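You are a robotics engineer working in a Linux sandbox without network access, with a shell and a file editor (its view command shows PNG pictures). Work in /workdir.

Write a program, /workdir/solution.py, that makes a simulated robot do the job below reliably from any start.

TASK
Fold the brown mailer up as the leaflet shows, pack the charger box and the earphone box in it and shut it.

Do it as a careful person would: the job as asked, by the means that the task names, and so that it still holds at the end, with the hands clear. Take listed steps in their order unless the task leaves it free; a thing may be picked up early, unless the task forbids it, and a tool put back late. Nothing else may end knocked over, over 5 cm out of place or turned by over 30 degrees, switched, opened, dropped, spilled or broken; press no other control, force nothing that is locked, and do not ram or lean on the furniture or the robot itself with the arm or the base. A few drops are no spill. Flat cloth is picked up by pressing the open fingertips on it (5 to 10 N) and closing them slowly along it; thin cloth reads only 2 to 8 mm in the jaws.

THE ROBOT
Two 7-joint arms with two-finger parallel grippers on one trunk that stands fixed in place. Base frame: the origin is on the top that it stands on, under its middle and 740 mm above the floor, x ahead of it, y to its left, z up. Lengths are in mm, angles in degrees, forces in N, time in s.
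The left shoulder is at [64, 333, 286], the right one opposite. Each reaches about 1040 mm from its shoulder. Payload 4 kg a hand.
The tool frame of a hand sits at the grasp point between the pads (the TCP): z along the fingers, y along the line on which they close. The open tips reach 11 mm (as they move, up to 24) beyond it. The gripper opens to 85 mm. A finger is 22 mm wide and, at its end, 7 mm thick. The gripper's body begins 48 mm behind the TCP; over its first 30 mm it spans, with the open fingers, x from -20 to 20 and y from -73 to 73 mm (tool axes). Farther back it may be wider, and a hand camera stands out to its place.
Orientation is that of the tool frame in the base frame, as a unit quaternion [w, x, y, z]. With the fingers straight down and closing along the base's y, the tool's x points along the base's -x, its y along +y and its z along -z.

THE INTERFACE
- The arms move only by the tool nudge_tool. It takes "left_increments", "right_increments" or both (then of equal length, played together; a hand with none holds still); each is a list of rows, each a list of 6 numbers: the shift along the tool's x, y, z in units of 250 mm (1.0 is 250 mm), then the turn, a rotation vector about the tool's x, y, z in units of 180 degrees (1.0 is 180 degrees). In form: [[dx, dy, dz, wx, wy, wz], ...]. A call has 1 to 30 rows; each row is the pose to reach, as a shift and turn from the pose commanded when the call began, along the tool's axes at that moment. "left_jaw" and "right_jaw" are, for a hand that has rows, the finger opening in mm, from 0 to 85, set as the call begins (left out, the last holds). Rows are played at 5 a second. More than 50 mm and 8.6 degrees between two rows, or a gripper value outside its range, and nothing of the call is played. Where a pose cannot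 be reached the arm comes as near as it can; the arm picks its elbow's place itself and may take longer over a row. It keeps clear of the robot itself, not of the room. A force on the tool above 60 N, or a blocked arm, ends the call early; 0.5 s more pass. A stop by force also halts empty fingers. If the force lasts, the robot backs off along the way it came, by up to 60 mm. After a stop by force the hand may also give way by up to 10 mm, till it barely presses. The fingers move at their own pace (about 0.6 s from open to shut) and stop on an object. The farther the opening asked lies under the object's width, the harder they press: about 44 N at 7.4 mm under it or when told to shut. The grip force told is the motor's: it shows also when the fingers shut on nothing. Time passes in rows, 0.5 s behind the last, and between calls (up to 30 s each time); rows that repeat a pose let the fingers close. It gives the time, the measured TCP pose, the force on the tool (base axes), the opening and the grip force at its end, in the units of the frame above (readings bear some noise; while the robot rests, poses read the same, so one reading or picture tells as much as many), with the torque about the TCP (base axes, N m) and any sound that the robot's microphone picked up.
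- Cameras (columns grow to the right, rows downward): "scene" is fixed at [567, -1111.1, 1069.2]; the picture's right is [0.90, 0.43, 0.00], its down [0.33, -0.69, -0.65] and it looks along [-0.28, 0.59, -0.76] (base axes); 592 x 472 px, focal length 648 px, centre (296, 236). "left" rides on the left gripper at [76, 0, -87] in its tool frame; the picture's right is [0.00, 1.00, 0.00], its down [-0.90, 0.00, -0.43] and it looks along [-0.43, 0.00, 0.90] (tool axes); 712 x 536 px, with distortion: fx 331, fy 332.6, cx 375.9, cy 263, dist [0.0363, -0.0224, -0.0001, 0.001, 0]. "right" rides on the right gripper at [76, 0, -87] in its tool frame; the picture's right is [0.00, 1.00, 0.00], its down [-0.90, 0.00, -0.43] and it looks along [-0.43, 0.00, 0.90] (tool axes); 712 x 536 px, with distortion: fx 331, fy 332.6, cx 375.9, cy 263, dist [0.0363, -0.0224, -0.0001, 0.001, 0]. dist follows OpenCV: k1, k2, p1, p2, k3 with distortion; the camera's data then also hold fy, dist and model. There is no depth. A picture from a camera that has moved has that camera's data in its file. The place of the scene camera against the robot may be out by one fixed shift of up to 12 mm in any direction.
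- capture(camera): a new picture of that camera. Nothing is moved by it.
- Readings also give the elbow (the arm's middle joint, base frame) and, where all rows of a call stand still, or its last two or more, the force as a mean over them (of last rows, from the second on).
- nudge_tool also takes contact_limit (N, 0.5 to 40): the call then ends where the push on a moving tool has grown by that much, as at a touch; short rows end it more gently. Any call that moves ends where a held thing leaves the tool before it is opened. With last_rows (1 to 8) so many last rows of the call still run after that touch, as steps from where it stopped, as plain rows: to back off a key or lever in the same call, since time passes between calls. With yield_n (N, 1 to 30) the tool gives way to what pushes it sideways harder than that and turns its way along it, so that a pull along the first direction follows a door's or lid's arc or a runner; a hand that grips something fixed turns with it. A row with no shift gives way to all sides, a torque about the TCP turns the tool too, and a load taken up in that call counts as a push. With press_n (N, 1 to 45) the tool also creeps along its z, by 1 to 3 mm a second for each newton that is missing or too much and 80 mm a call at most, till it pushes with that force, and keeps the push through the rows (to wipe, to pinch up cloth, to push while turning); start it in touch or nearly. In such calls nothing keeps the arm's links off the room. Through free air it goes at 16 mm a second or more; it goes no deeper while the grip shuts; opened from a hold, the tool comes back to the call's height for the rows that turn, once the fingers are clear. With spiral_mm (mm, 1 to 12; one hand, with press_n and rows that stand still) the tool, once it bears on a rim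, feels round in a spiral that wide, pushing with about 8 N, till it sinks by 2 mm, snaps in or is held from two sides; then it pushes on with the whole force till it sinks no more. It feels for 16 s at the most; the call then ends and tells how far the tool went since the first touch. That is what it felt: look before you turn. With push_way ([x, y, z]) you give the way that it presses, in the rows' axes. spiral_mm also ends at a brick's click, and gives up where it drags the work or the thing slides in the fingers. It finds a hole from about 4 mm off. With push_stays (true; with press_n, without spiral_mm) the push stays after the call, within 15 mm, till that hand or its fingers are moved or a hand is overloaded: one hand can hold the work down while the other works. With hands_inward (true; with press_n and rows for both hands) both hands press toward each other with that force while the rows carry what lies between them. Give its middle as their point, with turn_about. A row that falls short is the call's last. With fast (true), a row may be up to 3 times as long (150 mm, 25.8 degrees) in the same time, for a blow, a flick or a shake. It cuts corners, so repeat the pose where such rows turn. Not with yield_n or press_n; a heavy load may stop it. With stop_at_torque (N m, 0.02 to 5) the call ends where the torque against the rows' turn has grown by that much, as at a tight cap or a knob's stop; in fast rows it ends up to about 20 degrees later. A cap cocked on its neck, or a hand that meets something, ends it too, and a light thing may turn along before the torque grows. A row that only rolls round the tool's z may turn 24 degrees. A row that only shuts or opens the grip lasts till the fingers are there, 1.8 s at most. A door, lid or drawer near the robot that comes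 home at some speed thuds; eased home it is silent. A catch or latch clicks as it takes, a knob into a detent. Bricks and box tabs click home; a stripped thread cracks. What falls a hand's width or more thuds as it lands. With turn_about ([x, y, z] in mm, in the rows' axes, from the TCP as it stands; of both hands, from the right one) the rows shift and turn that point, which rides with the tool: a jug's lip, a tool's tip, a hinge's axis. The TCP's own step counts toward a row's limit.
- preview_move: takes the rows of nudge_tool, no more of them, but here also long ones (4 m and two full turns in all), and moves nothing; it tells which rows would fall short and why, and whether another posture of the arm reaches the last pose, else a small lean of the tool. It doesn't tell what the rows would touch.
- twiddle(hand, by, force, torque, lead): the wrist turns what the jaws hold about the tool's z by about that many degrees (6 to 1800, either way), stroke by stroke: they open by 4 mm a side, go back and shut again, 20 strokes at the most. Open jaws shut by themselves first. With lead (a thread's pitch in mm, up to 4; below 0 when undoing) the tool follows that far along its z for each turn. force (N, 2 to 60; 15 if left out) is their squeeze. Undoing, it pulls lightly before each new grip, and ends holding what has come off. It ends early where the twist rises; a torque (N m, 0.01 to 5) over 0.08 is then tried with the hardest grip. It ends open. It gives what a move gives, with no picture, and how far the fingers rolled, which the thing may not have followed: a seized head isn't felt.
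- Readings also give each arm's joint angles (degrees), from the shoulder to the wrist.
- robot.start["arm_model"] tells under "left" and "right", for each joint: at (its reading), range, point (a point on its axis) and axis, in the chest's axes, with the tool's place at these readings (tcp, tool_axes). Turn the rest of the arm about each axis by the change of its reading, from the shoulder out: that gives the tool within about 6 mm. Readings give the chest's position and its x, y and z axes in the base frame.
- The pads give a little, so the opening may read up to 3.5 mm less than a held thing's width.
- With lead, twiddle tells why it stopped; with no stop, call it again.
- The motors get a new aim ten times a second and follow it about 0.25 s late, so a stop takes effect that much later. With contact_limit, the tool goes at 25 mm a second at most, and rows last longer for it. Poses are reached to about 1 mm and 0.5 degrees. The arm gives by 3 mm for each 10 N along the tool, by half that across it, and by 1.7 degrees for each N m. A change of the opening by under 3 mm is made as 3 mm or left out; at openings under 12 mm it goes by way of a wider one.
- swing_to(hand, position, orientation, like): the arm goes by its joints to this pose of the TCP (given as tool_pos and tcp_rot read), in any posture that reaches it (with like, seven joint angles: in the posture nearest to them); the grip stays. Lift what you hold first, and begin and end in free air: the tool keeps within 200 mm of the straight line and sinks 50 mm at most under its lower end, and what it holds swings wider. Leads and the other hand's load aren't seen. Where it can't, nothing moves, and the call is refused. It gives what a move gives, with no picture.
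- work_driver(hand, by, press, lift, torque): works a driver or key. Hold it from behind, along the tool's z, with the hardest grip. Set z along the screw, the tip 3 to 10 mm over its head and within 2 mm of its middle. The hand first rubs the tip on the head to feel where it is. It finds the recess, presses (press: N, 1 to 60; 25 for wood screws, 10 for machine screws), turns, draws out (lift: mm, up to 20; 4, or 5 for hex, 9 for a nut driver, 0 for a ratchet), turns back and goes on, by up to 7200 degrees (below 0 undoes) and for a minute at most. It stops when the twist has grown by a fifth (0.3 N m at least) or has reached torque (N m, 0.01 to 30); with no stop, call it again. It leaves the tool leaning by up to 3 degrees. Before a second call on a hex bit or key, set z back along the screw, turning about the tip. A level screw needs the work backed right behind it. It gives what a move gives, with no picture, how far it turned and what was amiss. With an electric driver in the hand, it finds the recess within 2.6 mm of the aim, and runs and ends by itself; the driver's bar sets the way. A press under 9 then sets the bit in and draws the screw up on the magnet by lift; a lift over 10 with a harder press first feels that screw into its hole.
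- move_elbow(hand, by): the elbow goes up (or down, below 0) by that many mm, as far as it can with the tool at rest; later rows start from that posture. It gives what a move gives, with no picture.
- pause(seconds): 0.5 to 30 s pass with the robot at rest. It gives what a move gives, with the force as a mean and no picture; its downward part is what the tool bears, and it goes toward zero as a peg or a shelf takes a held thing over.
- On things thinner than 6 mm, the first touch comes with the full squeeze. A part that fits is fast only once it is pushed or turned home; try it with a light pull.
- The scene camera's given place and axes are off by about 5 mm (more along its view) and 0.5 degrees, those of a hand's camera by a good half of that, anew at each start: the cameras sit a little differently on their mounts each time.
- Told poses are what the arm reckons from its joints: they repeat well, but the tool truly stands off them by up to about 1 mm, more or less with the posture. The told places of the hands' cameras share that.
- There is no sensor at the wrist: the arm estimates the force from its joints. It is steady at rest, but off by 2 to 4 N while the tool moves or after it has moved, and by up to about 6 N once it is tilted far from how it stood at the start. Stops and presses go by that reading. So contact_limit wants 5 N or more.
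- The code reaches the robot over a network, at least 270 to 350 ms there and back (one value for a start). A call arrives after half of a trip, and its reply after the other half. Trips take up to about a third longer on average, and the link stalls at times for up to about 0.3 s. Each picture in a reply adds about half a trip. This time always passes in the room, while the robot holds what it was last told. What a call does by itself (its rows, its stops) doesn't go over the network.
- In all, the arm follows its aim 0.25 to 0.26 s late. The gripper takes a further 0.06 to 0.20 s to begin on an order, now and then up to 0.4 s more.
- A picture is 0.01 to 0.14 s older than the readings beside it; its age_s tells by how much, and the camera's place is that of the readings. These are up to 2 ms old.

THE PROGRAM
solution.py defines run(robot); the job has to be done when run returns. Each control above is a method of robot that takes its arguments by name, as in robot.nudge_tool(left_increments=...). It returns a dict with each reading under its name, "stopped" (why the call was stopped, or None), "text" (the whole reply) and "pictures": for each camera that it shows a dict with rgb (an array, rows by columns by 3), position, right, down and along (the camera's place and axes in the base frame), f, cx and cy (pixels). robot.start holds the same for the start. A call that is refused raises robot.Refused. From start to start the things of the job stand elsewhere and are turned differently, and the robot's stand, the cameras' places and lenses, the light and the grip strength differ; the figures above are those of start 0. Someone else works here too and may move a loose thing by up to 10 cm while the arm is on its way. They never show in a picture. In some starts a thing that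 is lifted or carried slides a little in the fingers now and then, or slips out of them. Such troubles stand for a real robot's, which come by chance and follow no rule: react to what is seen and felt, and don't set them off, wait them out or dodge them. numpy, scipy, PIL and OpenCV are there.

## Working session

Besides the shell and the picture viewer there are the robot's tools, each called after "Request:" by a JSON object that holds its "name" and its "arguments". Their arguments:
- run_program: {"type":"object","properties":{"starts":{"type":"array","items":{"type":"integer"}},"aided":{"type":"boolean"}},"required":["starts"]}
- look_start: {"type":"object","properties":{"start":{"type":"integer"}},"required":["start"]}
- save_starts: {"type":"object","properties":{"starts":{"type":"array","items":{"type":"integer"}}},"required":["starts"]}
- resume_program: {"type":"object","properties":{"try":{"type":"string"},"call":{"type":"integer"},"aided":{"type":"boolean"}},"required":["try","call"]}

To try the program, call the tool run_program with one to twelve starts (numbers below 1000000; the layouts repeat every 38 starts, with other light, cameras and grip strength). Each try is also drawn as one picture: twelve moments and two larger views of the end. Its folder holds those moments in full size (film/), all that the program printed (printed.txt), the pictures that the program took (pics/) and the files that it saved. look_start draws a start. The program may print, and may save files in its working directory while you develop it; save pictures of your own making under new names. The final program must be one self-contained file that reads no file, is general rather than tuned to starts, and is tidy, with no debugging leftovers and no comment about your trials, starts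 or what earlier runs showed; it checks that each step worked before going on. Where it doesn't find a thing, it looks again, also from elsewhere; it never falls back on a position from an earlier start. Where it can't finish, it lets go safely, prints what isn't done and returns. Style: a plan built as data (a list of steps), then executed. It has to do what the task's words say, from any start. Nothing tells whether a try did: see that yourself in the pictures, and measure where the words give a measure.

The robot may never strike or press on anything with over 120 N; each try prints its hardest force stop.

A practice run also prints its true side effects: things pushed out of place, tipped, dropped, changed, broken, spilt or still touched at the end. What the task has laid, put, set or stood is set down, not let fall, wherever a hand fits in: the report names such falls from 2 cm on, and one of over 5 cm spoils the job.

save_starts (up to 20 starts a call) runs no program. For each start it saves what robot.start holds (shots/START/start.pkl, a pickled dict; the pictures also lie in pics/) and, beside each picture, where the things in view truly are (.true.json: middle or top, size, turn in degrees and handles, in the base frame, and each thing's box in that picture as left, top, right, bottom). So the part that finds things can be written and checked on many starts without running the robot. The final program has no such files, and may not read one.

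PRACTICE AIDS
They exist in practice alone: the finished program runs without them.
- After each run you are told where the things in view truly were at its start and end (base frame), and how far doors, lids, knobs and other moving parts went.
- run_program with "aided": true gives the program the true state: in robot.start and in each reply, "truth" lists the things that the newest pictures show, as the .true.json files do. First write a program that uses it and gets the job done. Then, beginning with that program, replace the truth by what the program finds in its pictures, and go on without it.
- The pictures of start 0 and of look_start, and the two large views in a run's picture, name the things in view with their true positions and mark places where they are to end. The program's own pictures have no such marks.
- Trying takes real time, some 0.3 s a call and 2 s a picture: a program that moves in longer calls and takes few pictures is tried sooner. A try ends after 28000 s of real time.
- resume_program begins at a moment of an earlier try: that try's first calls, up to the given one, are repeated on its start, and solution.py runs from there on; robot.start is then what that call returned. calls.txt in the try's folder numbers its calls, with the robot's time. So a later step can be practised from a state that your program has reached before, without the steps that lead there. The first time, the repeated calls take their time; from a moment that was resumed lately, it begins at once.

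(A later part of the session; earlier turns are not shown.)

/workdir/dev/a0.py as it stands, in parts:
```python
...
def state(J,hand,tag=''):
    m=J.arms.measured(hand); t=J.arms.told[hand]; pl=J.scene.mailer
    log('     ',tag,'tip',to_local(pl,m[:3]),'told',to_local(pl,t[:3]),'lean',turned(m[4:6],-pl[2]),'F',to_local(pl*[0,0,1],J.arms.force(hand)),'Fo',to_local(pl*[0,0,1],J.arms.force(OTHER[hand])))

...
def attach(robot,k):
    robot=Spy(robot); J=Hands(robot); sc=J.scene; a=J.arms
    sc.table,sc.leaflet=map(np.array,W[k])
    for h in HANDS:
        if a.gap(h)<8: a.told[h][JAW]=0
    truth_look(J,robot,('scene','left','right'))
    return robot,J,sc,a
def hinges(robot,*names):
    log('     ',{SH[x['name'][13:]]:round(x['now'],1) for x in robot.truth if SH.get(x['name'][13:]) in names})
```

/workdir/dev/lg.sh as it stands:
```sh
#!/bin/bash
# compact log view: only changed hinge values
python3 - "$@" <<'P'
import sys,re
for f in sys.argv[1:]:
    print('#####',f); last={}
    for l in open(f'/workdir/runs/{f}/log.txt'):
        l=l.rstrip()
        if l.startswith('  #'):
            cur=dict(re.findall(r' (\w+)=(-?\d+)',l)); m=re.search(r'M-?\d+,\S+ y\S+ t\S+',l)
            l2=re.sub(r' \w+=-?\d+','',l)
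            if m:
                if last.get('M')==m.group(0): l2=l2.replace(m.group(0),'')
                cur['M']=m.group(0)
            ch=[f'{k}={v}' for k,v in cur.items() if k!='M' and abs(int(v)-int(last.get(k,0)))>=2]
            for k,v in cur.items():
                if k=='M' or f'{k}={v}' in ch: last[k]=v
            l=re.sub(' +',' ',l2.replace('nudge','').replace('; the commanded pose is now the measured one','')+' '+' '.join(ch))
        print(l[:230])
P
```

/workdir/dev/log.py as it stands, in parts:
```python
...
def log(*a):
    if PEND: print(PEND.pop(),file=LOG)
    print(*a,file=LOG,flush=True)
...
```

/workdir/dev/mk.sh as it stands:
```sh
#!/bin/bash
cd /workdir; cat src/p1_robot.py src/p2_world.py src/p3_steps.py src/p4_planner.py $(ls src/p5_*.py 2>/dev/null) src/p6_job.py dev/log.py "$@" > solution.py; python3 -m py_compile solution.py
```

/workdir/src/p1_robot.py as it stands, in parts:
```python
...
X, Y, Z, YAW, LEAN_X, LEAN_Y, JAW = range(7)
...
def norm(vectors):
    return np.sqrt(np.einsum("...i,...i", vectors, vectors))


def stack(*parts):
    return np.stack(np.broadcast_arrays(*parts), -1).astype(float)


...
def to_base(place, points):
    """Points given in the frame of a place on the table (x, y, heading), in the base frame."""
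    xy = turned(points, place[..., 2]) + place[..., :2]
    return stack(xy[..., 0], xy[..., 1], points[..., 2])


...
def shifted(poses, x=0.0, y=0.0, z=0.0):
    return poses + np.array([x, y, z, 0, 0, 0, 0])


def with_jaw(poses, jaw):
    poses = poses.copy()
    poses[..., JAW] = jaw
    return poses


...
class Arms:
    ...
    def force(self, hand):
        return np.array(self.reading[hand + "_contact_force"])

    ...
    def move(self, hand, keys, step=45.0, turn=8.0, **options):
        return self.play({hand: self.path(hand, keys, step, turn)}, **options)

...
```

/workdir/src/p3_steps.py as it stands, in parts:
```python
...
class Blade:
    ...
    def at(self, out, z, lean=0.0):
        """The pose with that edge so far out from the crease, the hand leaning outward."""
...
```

```bash
cd /workdir; dev/lg.sh 031_start6; ls runs/031_start6/pics/*.png | tail -9 
```

```text
##### 031_start6
 #4 386s R11 g46.0 l[-3 2 -1] r[2 -1 1] M238,-78,2 y-15 t0 B=82 F=90 Lfe=-11 Rbe=90 Rfe=90 Ri=9 Ro=90 Rt=50
       tip [82.8  1.  66.4] told [81.9  1.1 66.3] lean [ 17.9 -18.1] F [ 3.2 -1.   1. ] Fo [-3.9  1.1 -1.2]
     grip 0.1
      {'Rt': 50.1, 'Ri': 9.3, 'Ro': 90.4}
 #6 388s R4 g47.3 l[1 1 -1] r[0 0 7] M239,-78,2 y-15 t0 lag[ 0.2 -0.8 -2.3] Ri=19 Rt=88
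       tip [80.4  1.2 48.9] told [80.7  0.5 46.6] lean [  9. -18.] F [ 0.9 -0.3  7.1] Fo [ 0.7  1.5 -1. ]
     grip 3.5
      {'Rt': 88.0, 'Ri': 19.7, 'Ro': 90.1}
 #7 390s R3 g48.0 l[0 0 -2] r[3 1 10] M239,-79,2 y-15 t0 lag[-0.9 -1.6 -2.8] B=84 Ri=46 Rt=91
       tip [80.4  2.  36.3] told [79.9  0.2 33.5] lean [  3.8 -18. ] F [ 2.8  1.8 10.5] Fo [-0.3  0.4 -2.2]
     grip 5.9
      {'Rt': 91.7, 'Ri': 46.1, 'Ro': 90.0}
 #8 391s R2 g48.4 l[-2 0 -1] r[3 1 8] M238,-79,2 y-15 t0 lag[-1.2 -0.8 -2.7] Ri=55 Rt=95
       tip [80.9  1.  26.7] told [80. -0. 24.] lean [ -0.6 -17.9] F [2.9 1.8 8.8] Fo [-1.8 -1.  -1.7]
     grip 5.6
      {'Ri': 55.3, 'Rt': 95.5, 'Ro': 90.1}
 #10 393s R2 g48.8 l[-1 0 -1] r[0 3 7] M239,-79,2 y-16 t0 lag[ 1.3 -1.2 -2.6] Lbe=-13 Ri=62 Rt=97
       tip [82.4  0.8 20.6] told [84.  0. 18.] lean [ -0.3 -17.8] F [-1.5  3.6  7.7] Fo [-0.9 -0.5 -1.7]
     grip 5.5
      {'Ri': 62.1, 'Ro': 89.9, 'Rt': 97.9}
 #12 395s R2 g48.8 l[4 -1 -3] r[-7 4 5] M243,-80,2 y-16 t0 lag[ 4.9 -1.9 -1.1] 
       tip [86.8  0.5 19.1] told [92.  0. 18.] lean [  0.1 -17.7] F [-8.2  2.   5.8] Fo [ 4.4 -0.7 -3.3]
     grip 6.2
      {'Ri': 63.3, 'Ro': 89.1, 'Rt': 97.8}
 #14 397s R1 g49.3 l[8 -2 -2] r[-10 4 1] M245,-81,2 y-16 t0 lag[ 5.8 -2.2 -0.8] 
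       tip [88.8  0.6 18.8] told [95. -0. 18.] lean [  0.1 -17.6] F [-11.2   1.9   1. ] Fo [ 8.7 -0.5 -2.1]
     grip 23.4
      {'Ri': 63.5, 'Ro': 89.1, 'Rt': 97.7}
 #16 398s R1 g49.3 l[8 -2 -2] r[-10 4 1] lag[ 5.8 -2.2 -0.8] 
 #17 400s pause l[8 -2 -2] r[-10 4 1] 
       tip [88.8  0.5 18.8] told [95. -0. 18.] lean [  0.1 -17.6] F [-11.    1.9   1. ] Fo [ 8.5 -0.6 -2.2]
     grip 23.3
      {'Ri': 63.9, 'Ro': 89.1, 'Rt': 97.4}
 #18 401s R1 g49.3 l[8 -2 -2] r[-10 4 1] lag[ 5.8 -2.1 -0.8] Ri=64
 #19 403s pause l[8 -2 -2] r[-10 4 1] 
       tip [88.8  0.5 18.8] told [95. -0. 18.] lean [  0.1 -17.6] F [-10.8   1.9   1.3] Fo [ 8.7 -0.6 -2.3]
     grip 22.5
      {'Ri': 64.2, 'Ro': 89.1, 'Rt': 97.1}
 #20 404s R1 g49.3 l[8 -2 -2] r[-10 4 1] lag[ 5.8 -2.1 -0.8] 
 #21 406s pause l[8 -2 -2] r[-10 4 1] 
       tip [88.8  0.5 18.9] told [95. -0. 18.] lean [  0.1 -17.6] F [-10.8   1.9   1.7] Fo [ 8.6 -0.6 -2.3]
     grip 23.4
      {'Ri': 64.5, 'Ro': 89.1, 'Rt': 96.9}
time_s: 405.8
left_tool_pos: [176.0, -119.8, 48.9]
left_tcp_rot: [0.099, 0.136, 0.986, -0.017]
left_contact_force: [8.2, -2.8, -2.3]
left_mean force: [8.2, -2.8, -2.29]
left_torque: [-0.61, 0.32, -0.75]
left_finger_gap: 3.3
left_grasp_force: 38.7
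left_joint angles: [79.5, 38.7, -4.1, 108.0, 25.8, 30.9, 91.2]
left_elbow: [113.2, 73.0, 613.9]
right_tool_pos: [323.1, -107.5, 41.8]
right_tcp_rot: [0.121, -0.6, 0.786, 0.094]
right_contact_force: [-10.0, 4.6, 1.7]
right_mean force: [-9.96, 4.61, 1.49]
right_torque: [0.08, -0.22, -0.41]
right_finger_gap: 49.3
right_grasp_force: 23.4
right_joint angles: [29.6, 31.1, 1.2, 138.7, -98.8, 13.5, -36.2]
right_elbow: [252.0, -226.9, 645.9]
chest position: [-0.2, 0.1, 285.8]
chest axes: [[1.0, 0.0, 0.0], [0.0, 1.0, 0.0], [0.0, 0.0, 1.0]]
runs/031_start6/pics/183_left.png
runs/031_start6/pics/184_right.png
runs/031_start6/pics/186_right.png
runs/031_start6/pics/190_right.png
runs/031_start6/pics/192_right.png
runs/031_start6/pics/194_right.png
runs/031_start6/pics/196_right.png
runs/031_start6/pics/204_right.png
runs/031_start6/pics/205_left.png
```

```bash
cd /workdir; python3 - <<'E'
import cv2,numpy as np
im=[cv2.imread(f'runs/031_start6/pics/{n}.png') for n in('186_right','190_right','204_right','205_left')]
im=[cv2.convertScaleAbs(i,alpha=1.5) for i in im]
cv2.imwrite('/tmp/a.png',np.vstack([np.hstack(im[:2]),np.hstack(im[2:])]))
E
```

```text
(no output)
```

View /tmp/a.png

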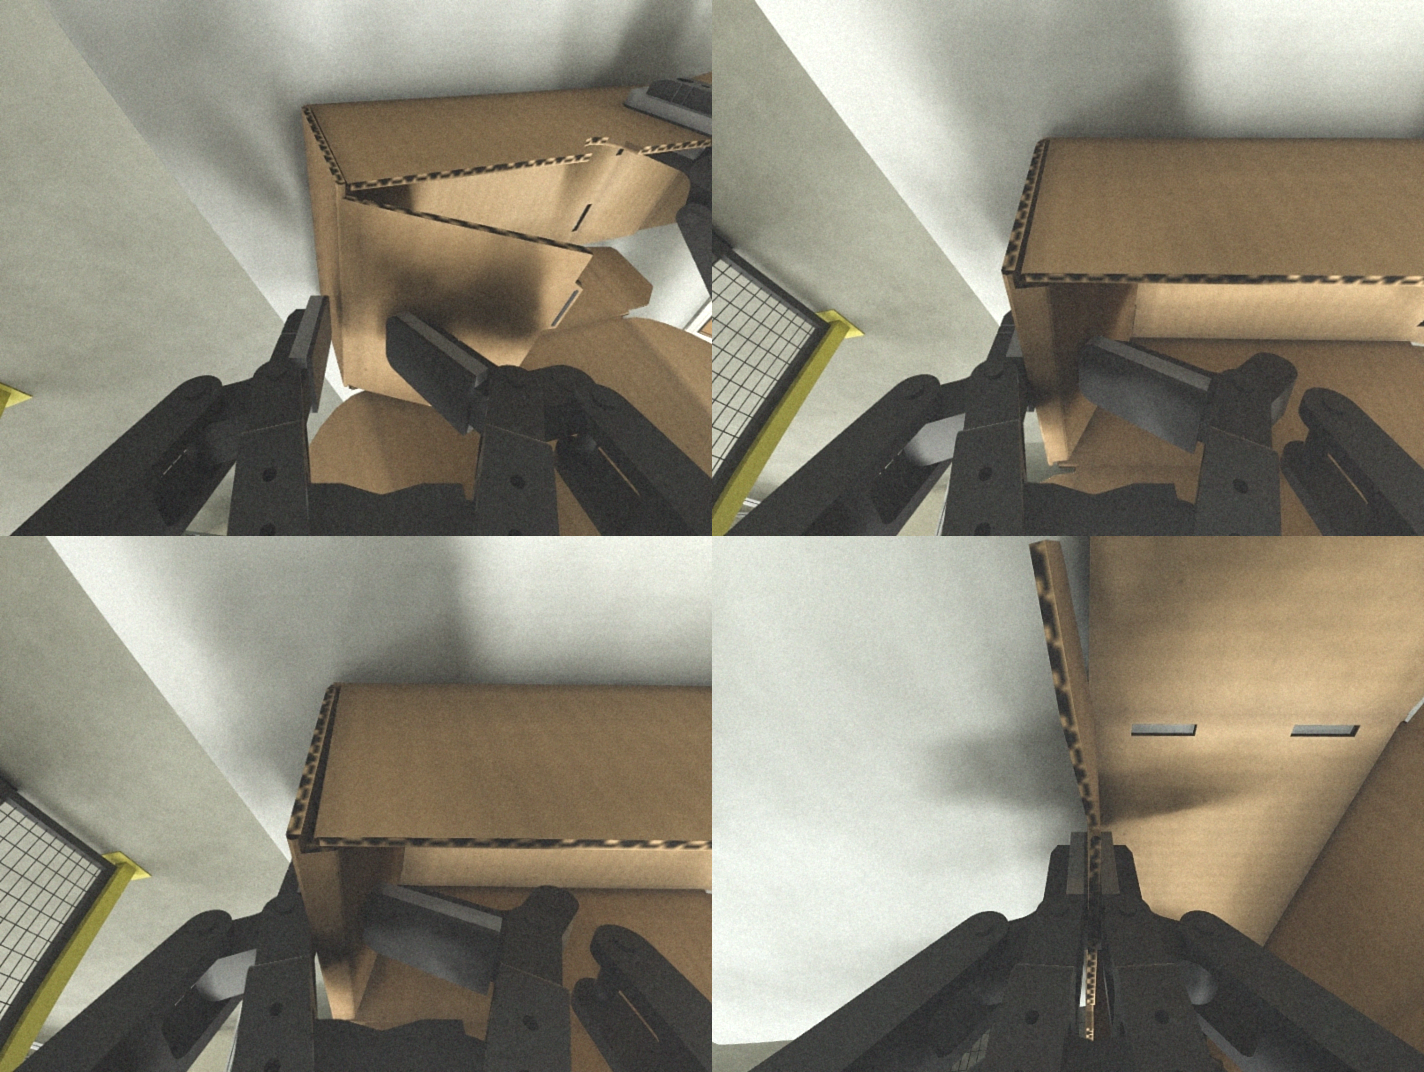

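```bash
cd /workdir
cat > dev/a2.py <<'E'
def run(robot):
    robot,J,sc,a=attach(robot,6); h='right'; s=1; a.told[h][JAW]=44
    def blade(path):
        u, z, lean = np.array(path, float).reshape(-1, 3).T
        return J.at(stack(s * u, 0, z, 0, s * lean, -np.interp(z,(30,80),(10,18)), 0))
    def show(pic=False):
        state(J,h); hinges(robot,'Ro','Rt','Ri','B')
        if pic: robot.capture(camera=h)
    a.move(h,with_jaw(shifted(a.told[h],*to_base(sc.mailer*[0,0,1],np.array([95,0,-15.]))),0))
    a.move(h,blade([(262,50,10)])); a.move(h,blade([(215,48,10),(180,74,10),(150,88,10),(111,92,5)]),12); show()
    for k in((85,90,0),(58,76,0),(46,55,0),(42,38,-2),(47,24,-4),(57,16,-6),(66,14,-6)):
        a.move(h,blade([k]),8); show()
    for u in(74,82,88,94,100,106,112):
        st=a.move(h,blade([(u,14+min(u-66,20)*.2,-6)]),3); show(u==100)
        if st or a.sounds or norm(a.force(h))>40: break
    a.move(h,shifted(a.told[h],z=-6),2); show(True)
    a.move(h,blade([(66,14,-6)]),6); show()
    a.move(h,blade([(60,20,-6),(60,90,0)]),15); show(True); log(a.sounds)
E
dev/mk.sh dev/a0.py dev/a1.py dev/a2.py
```

```text
(no output)
```

Request:
{"name": "resume_program", "arguments": {"try": "030_start6", "call": 146, "aided": true}}

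```text
start 6: the program ran to its end; ended at 443 s after 30 calls; force stops 3, the hardest at 70 N; side effects: ml box front is still touched; picture: runs/032_start6/film.png
truly, at the start (base frame, mm): brown mailer middle [224.0, 64.0, 2.0], turned 57.0 degrees; charger box middle [18.0, -229.0, 10.0], turned 14.0 degrees; brown mailer inside top [221.0, 67.0, 3.0], turned 57.0 degrees; earphone box middle [182.0, 334.0, 9.0], turned 122.0 degrees; brown mailer right inner wall middle [332.0, 231.0, 2.0], turned to 0.0 degrees (shut 90.0, open 0.0); brown mailer right wall top middle [314.0, 203.0, 2.0], turned to 0.0 degrees (shut 90.0, open 0.0); brown mailer right outer wall middle [295.0, 173.0, 2.0], turned to -0.0 degrees (shut 90.0, open 0.0); brown mailer front wall middle [297.0, 17.0, 2.0], turned to 0.0 degrees (shut 90.0, open 0.0); brown mailer right front ear middle [362.0, 118.0, 2.0], turned to -0.0 degrees (shut 90.0, open 0.0); brown mailer right back ear middle [216.0, 212.0, 2.0], turned to 0.0 degrees (shut 90.0, open 0.0); brown mailer left front ear middle [231.0, -83.0, 2.0], turned to -0.0 degrees (shut 90.0, open 0.0); brown mailer left outer wall middle [153.0, -45.0, 2.0], turned to -0.0 degrees (shut 90.0, open 0.0); brown mailer right lid wing middle [137.0, 252.0, 2.0], turned to 0.0 degrees (shut 90.0, open 0.0); brown mailer left wall top middle [134.0, -74.0, 2.0], turned to 0.0 degrees (shut 90.0, open 0.0); brown mailer back wall middle [150.0, 112.0, 2.0], turned to -0.0 degrees (shut 90.0, open 0.0); brown mailer left inner wall middle [115.0, -103.0, 2.0], turned to 0.0 degrees (shut 90.0, open 0.0)
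truly, at the end (base frame, mm): brown mailer middle [252.0, -96.0, 2.0], turned -16.0 degrees; charger box middle [23.0, -250.0, 10.0], turned -9.0 degrees; brown mailer inside top [253.0, -92.0, 3.0], turned -16.0 degrees; earphone box middle [182.0, 334.0, 9.0], turned 122.0 degrees; brown mailer front wall middle [235.0, -156.0, 32.0], turned to 80.2 degrees (shut 90.0, open 0.0); brown mailer left front ear middle [119.0, -128.0, 31.0], turned to -11.8 degrees (shut 90.0, open 0.0); brown mailer right inner wall middle [355.0, -126.0, 67.0], turned to 61.9 degrees (shut 90.0, open 0.0); brown mailer lid middle [274.0, -18.0, 117.0], turned to -2.7 degrees (shut 90.0, open 0.0); brown mailer right back ear middle [356.0, -87.0, 36.0], turned to 83.7 degrees (shut 90.0, open 0.0); brown mailer right lid wing middle [380.0, -48.0, 117.0], turned to 1.1 degrees (shut 90.0, open 0.0); brown mailer right front ear middle [334.0, -158.0, 35.0], turned to 87.3 degrees (shut 90.0, open 0.0); brown mailer back wall middle [269.0, -36.0, 33.0], turned to 78.9 degrees (shut 90.0, open 0.0); brown mailer left outer wall middle [127.0, -61.0, 2.0], turned to 0.7 degrees (shut 90.0, open 0.0); brown mailer right wall top middle [384.0, -134.0, 54.0], turned to 49.2 degrees (shut 90.0, open 0.0); brown mailer right outer wall middle [365.0, -129.0, 26.0], turned to 51.4 degrees (shut 90.0, open 0.0); brown mailer tuck flap middle [275.0, -16.0, 196.0], turned to 37.3 degrees (shut 90.0, open 0.0)
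truly, parts that move: brown mailer right inner wall turns from 90 (shut) to 0 (open) degrees: 0 at the start, -4.4 to 117.1 on the way, 61.9 at the end; brown mailer right wall top turns from 90 (shut) to 0 (open) degrees: 0 at the start, 0 to 93.2 on the way, 49.2 at the end; brown mailer right outer wall turns from 90 (shut) to 0 (open) degrees: -0 at the start, -0 to 90.6 on the way, 51.4 at the end; brown mailer front wall turns from 90 (shut) to 0 (open) degrees: 0 at the start, 0 to 90.3 on the way, 80.2 at the end; brown mailer right front ear turns from 90 (shut) to 0 (open) degrees: -0 at the start, -0 to 98.2 on the way, 87.3 at the end; brown mailer right back ear turns from 90 (shut) to 0 (open) degrees: 0 at the start, 0 to 92.5 on the way, 83.7 at the end; brown mailer left front ear turns from 90 (shut) to 0 (open) degrees: -0 at the start, -11.8 to -0 on the way, -11.8 at the end; brown mailer left outer wall turns from 90 (shut) to 0 (open) degrees: -0 at the start, -0 to 0.8 on the way, 0.7 at the end
```

```bash
cd /workdir; dev/lg.sh 032_start6 | grep -v '^  *#.*[^a-z]$' | cut -c1-150;  grep -i click runs/032_start6/log.txt | cut -c1-250
```

```text
##### 032_start6
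       tip [113.2   0.3  99.1] told [111.   0.  92.] lean [  4.6 -17.3] F [ 4.   1.6 17.4] Fo [-3.3  0.  -2.8]
      {'Ri': -4.4, 'Rt': 1.5, 'Ro': 88.9, 'B': 82.9}
       tip [86.2 -0.  90. ] told [85.  0. 90.] lean [ -0.5 -17.8] F [ 2.4 -0.9  1.3] Fo [-4.4  1.9 -1.4]
      {'Ri': 12.8, 'Rt': 31.8, 'Ro': 90.6, 'B': 82.9}
       tip [57.3  0.3 75.6] told [58. -0. 76.] lean [  0.2 -17.3] F [ 3.3 -1.4  1.4] Fo [-1.   2.7 -2. ]
      {'Ri': 11.3, 'Rt': 70.1, 'Ro': 90.4, 'B': 82.8}
       tip [45.7  0.1 54.9] told [46.  0. 55.] lean [ -0.  -13.9] F [-0.3 -2.   1. ] Fo [ 2.5  2.9 -0.3]
      {'Ri': 25.5, 'Rt': 84.6, 'Ro': 90.3, 'B': 83.3}
       tip [42.  -0.1 37.8] told [42. -0. 38.] lean [ -1.7 -11. ] F [-0.5 -1.9  1.6] Fo [-0.3  1.4 -2.9]
      {'Ri': 37.6, 'Rt': 89.1, 'Ro': 90.1, 'B': 83.9}
       tip [46.5 -0.1 23.4] told [47.  0. 24.] lean [-3.8 -9.8] F [-1.1 -1.5  2.9] Fo [ 0.7  2.  -2.2]
      {'Ri': 50.6, 'Rt': 90.8, 'Ro': 90.0, 'B': 84.1}
       tip [66.5 -7.  16.8] told [66.5 -7.  16.8] lean [-5.4 -5.5] F [-2.1 -0.4  0.2] Fo [1.1 1.5 1.4]
      {'Ri': 67.1, 'Ro': 89.0, 'Rt': 93.0, 'B': 84.8}
       tip [47.8 21.8 15.1] told [47.8 21.8 15.1] lean [-4.7 -5.9] F [-1.1 -4.1  1.5] Fo [1.2 4.8 1.7]
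      {'Ri': 66.9, 'B': 80.7, 'Ro': 87.9, 'Rt': 72.5}
       tip [73.7  3.2 17.9] told [74.  -0.  15.6] lean [ -6.  -11.1] F [-3.8  0.7  0.5] Fo [ 3.3 -0.1  0.5]
      {'Ri': 99.5, 'Ro': 89.0, 'Rt': 60.5, 'B': 79.3}
       tip [80.3  1.9 18.4] told [82.  -0.  17.2] lean [ -5.8 -10.9] F [-5.6 -1.3 -0.4] Fo [4.5 0.5 0.9]
      {'Ri': 104.9, 'Ro': 89.2, 'Rt': 60.5, 'B': 79.6}
       tip [85.6  2.1 18.6] told [88. -0. 18.] lean [ -5.7 -10.7] F [-6.7 -1.8  0.5] Fo [5.4 1.6 0.8]
      {'Ri': 109.5, 'Ro': 89.5, 'Rt': 60.8, 'B': 80.1}
       tip [91.   1.4 18.7] told [94.  0. 18.] lean [ -5.7 -10.8] F [-8.4 -1.4  0.2] Fo [5.7 1.8 0.7]
      {'Ri': 113.4, 'Ro': 89.9, 'Rt': 61.8, 'B': 80.5}
       tip [95.8  0.8 18.4] told [100.   0.  18.] lean [ -5.6 -10.7] F [-8.7 -1.2  0.1] Fo [ 6.3  1.8 -0.1]
      {'Ri': 117.0, 'Ro': 90.3, 'Rt': 62.7, 'B': 81.0}
       tip [99.1  0.2 17.9] told [106.  -0.  18.] lean [ -5.3 -10.4] F [-13.   -1.7   0.2] Fo [10.7  1.6 -0.1]
      {'Ri': 116.6, 'Ro': 90.2, 'Rt': 63.1, 'B': 81.6}
       tip [102.9  -0.6  17.7] told [112.  -0.  18.] lean [ -5.3 -10.3] F [-17.6  -1.6  -0.4] Fo [14.7  3.  -0.8]
      {'Ri': 116.0, 'Ro': 90.2, 'Rt': 63.8, 'B': 81.7}
       tip [102.9  -0.   14.4] told [112.  -0.  12.] lean [ -5.4 -10.2] F [-18.3  -2.6   7.2] Fo [15.4  3.4 -2.2]
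      {'Ri': 113.8, 'Ro': 90.1, 'Rt': 66.1, 'B': 81.8}
       tip [72.5  0.8  4. ] told [72.5  0.8  4. ] lean [-8.9 -6.7] F [ 1.  -0.2 15.4] Fo [-1.7  1.3  0.4]
      {'Ri': 95.2, 'Ro': 88.9, 'Rt': 63.6, 'B': 82.0}
       tip [61.4  0.6 89.7] told [60. -0. 90.] lean [  0.8 -18.6] F [ 0.  -3.1 -0.9] Fo [-0.2  2.4 -0.6]
      {'Ri': 61.9, 'B': 78.9, 'Rt': 49.2, 'Ro': 51.4}
[]
```

```bash
cd /workdir && ls && wc -l src/*.py dev/*.py
```

```text
__pycache__
dev
pics
runs
shots
solution.py
src
start0
  325 src/p1_robot.py
  136 src/p2_world.py
  334 src/p3_steps.py
  247 src/p4_planner.py
  154 src/p6_job.py
   42 dev/a0.py
   29 dev/a1.py
   18 dev/a2.py
   10 dev/a3.py
   18 dev/e1.py
   28 dev/e2.py
   29 dev/e3.py
   31 dev/e4.py
   17 dev/e5.py
   15 dev/e6.py
   19 dev/e7.py
   25 dev/fake.py
   18 dev/lay.py
   31 dev/lay2.py
   60 dev/lib0.py
   41 dev/log.py
   15 dev/vis0.py
 1642 total
```

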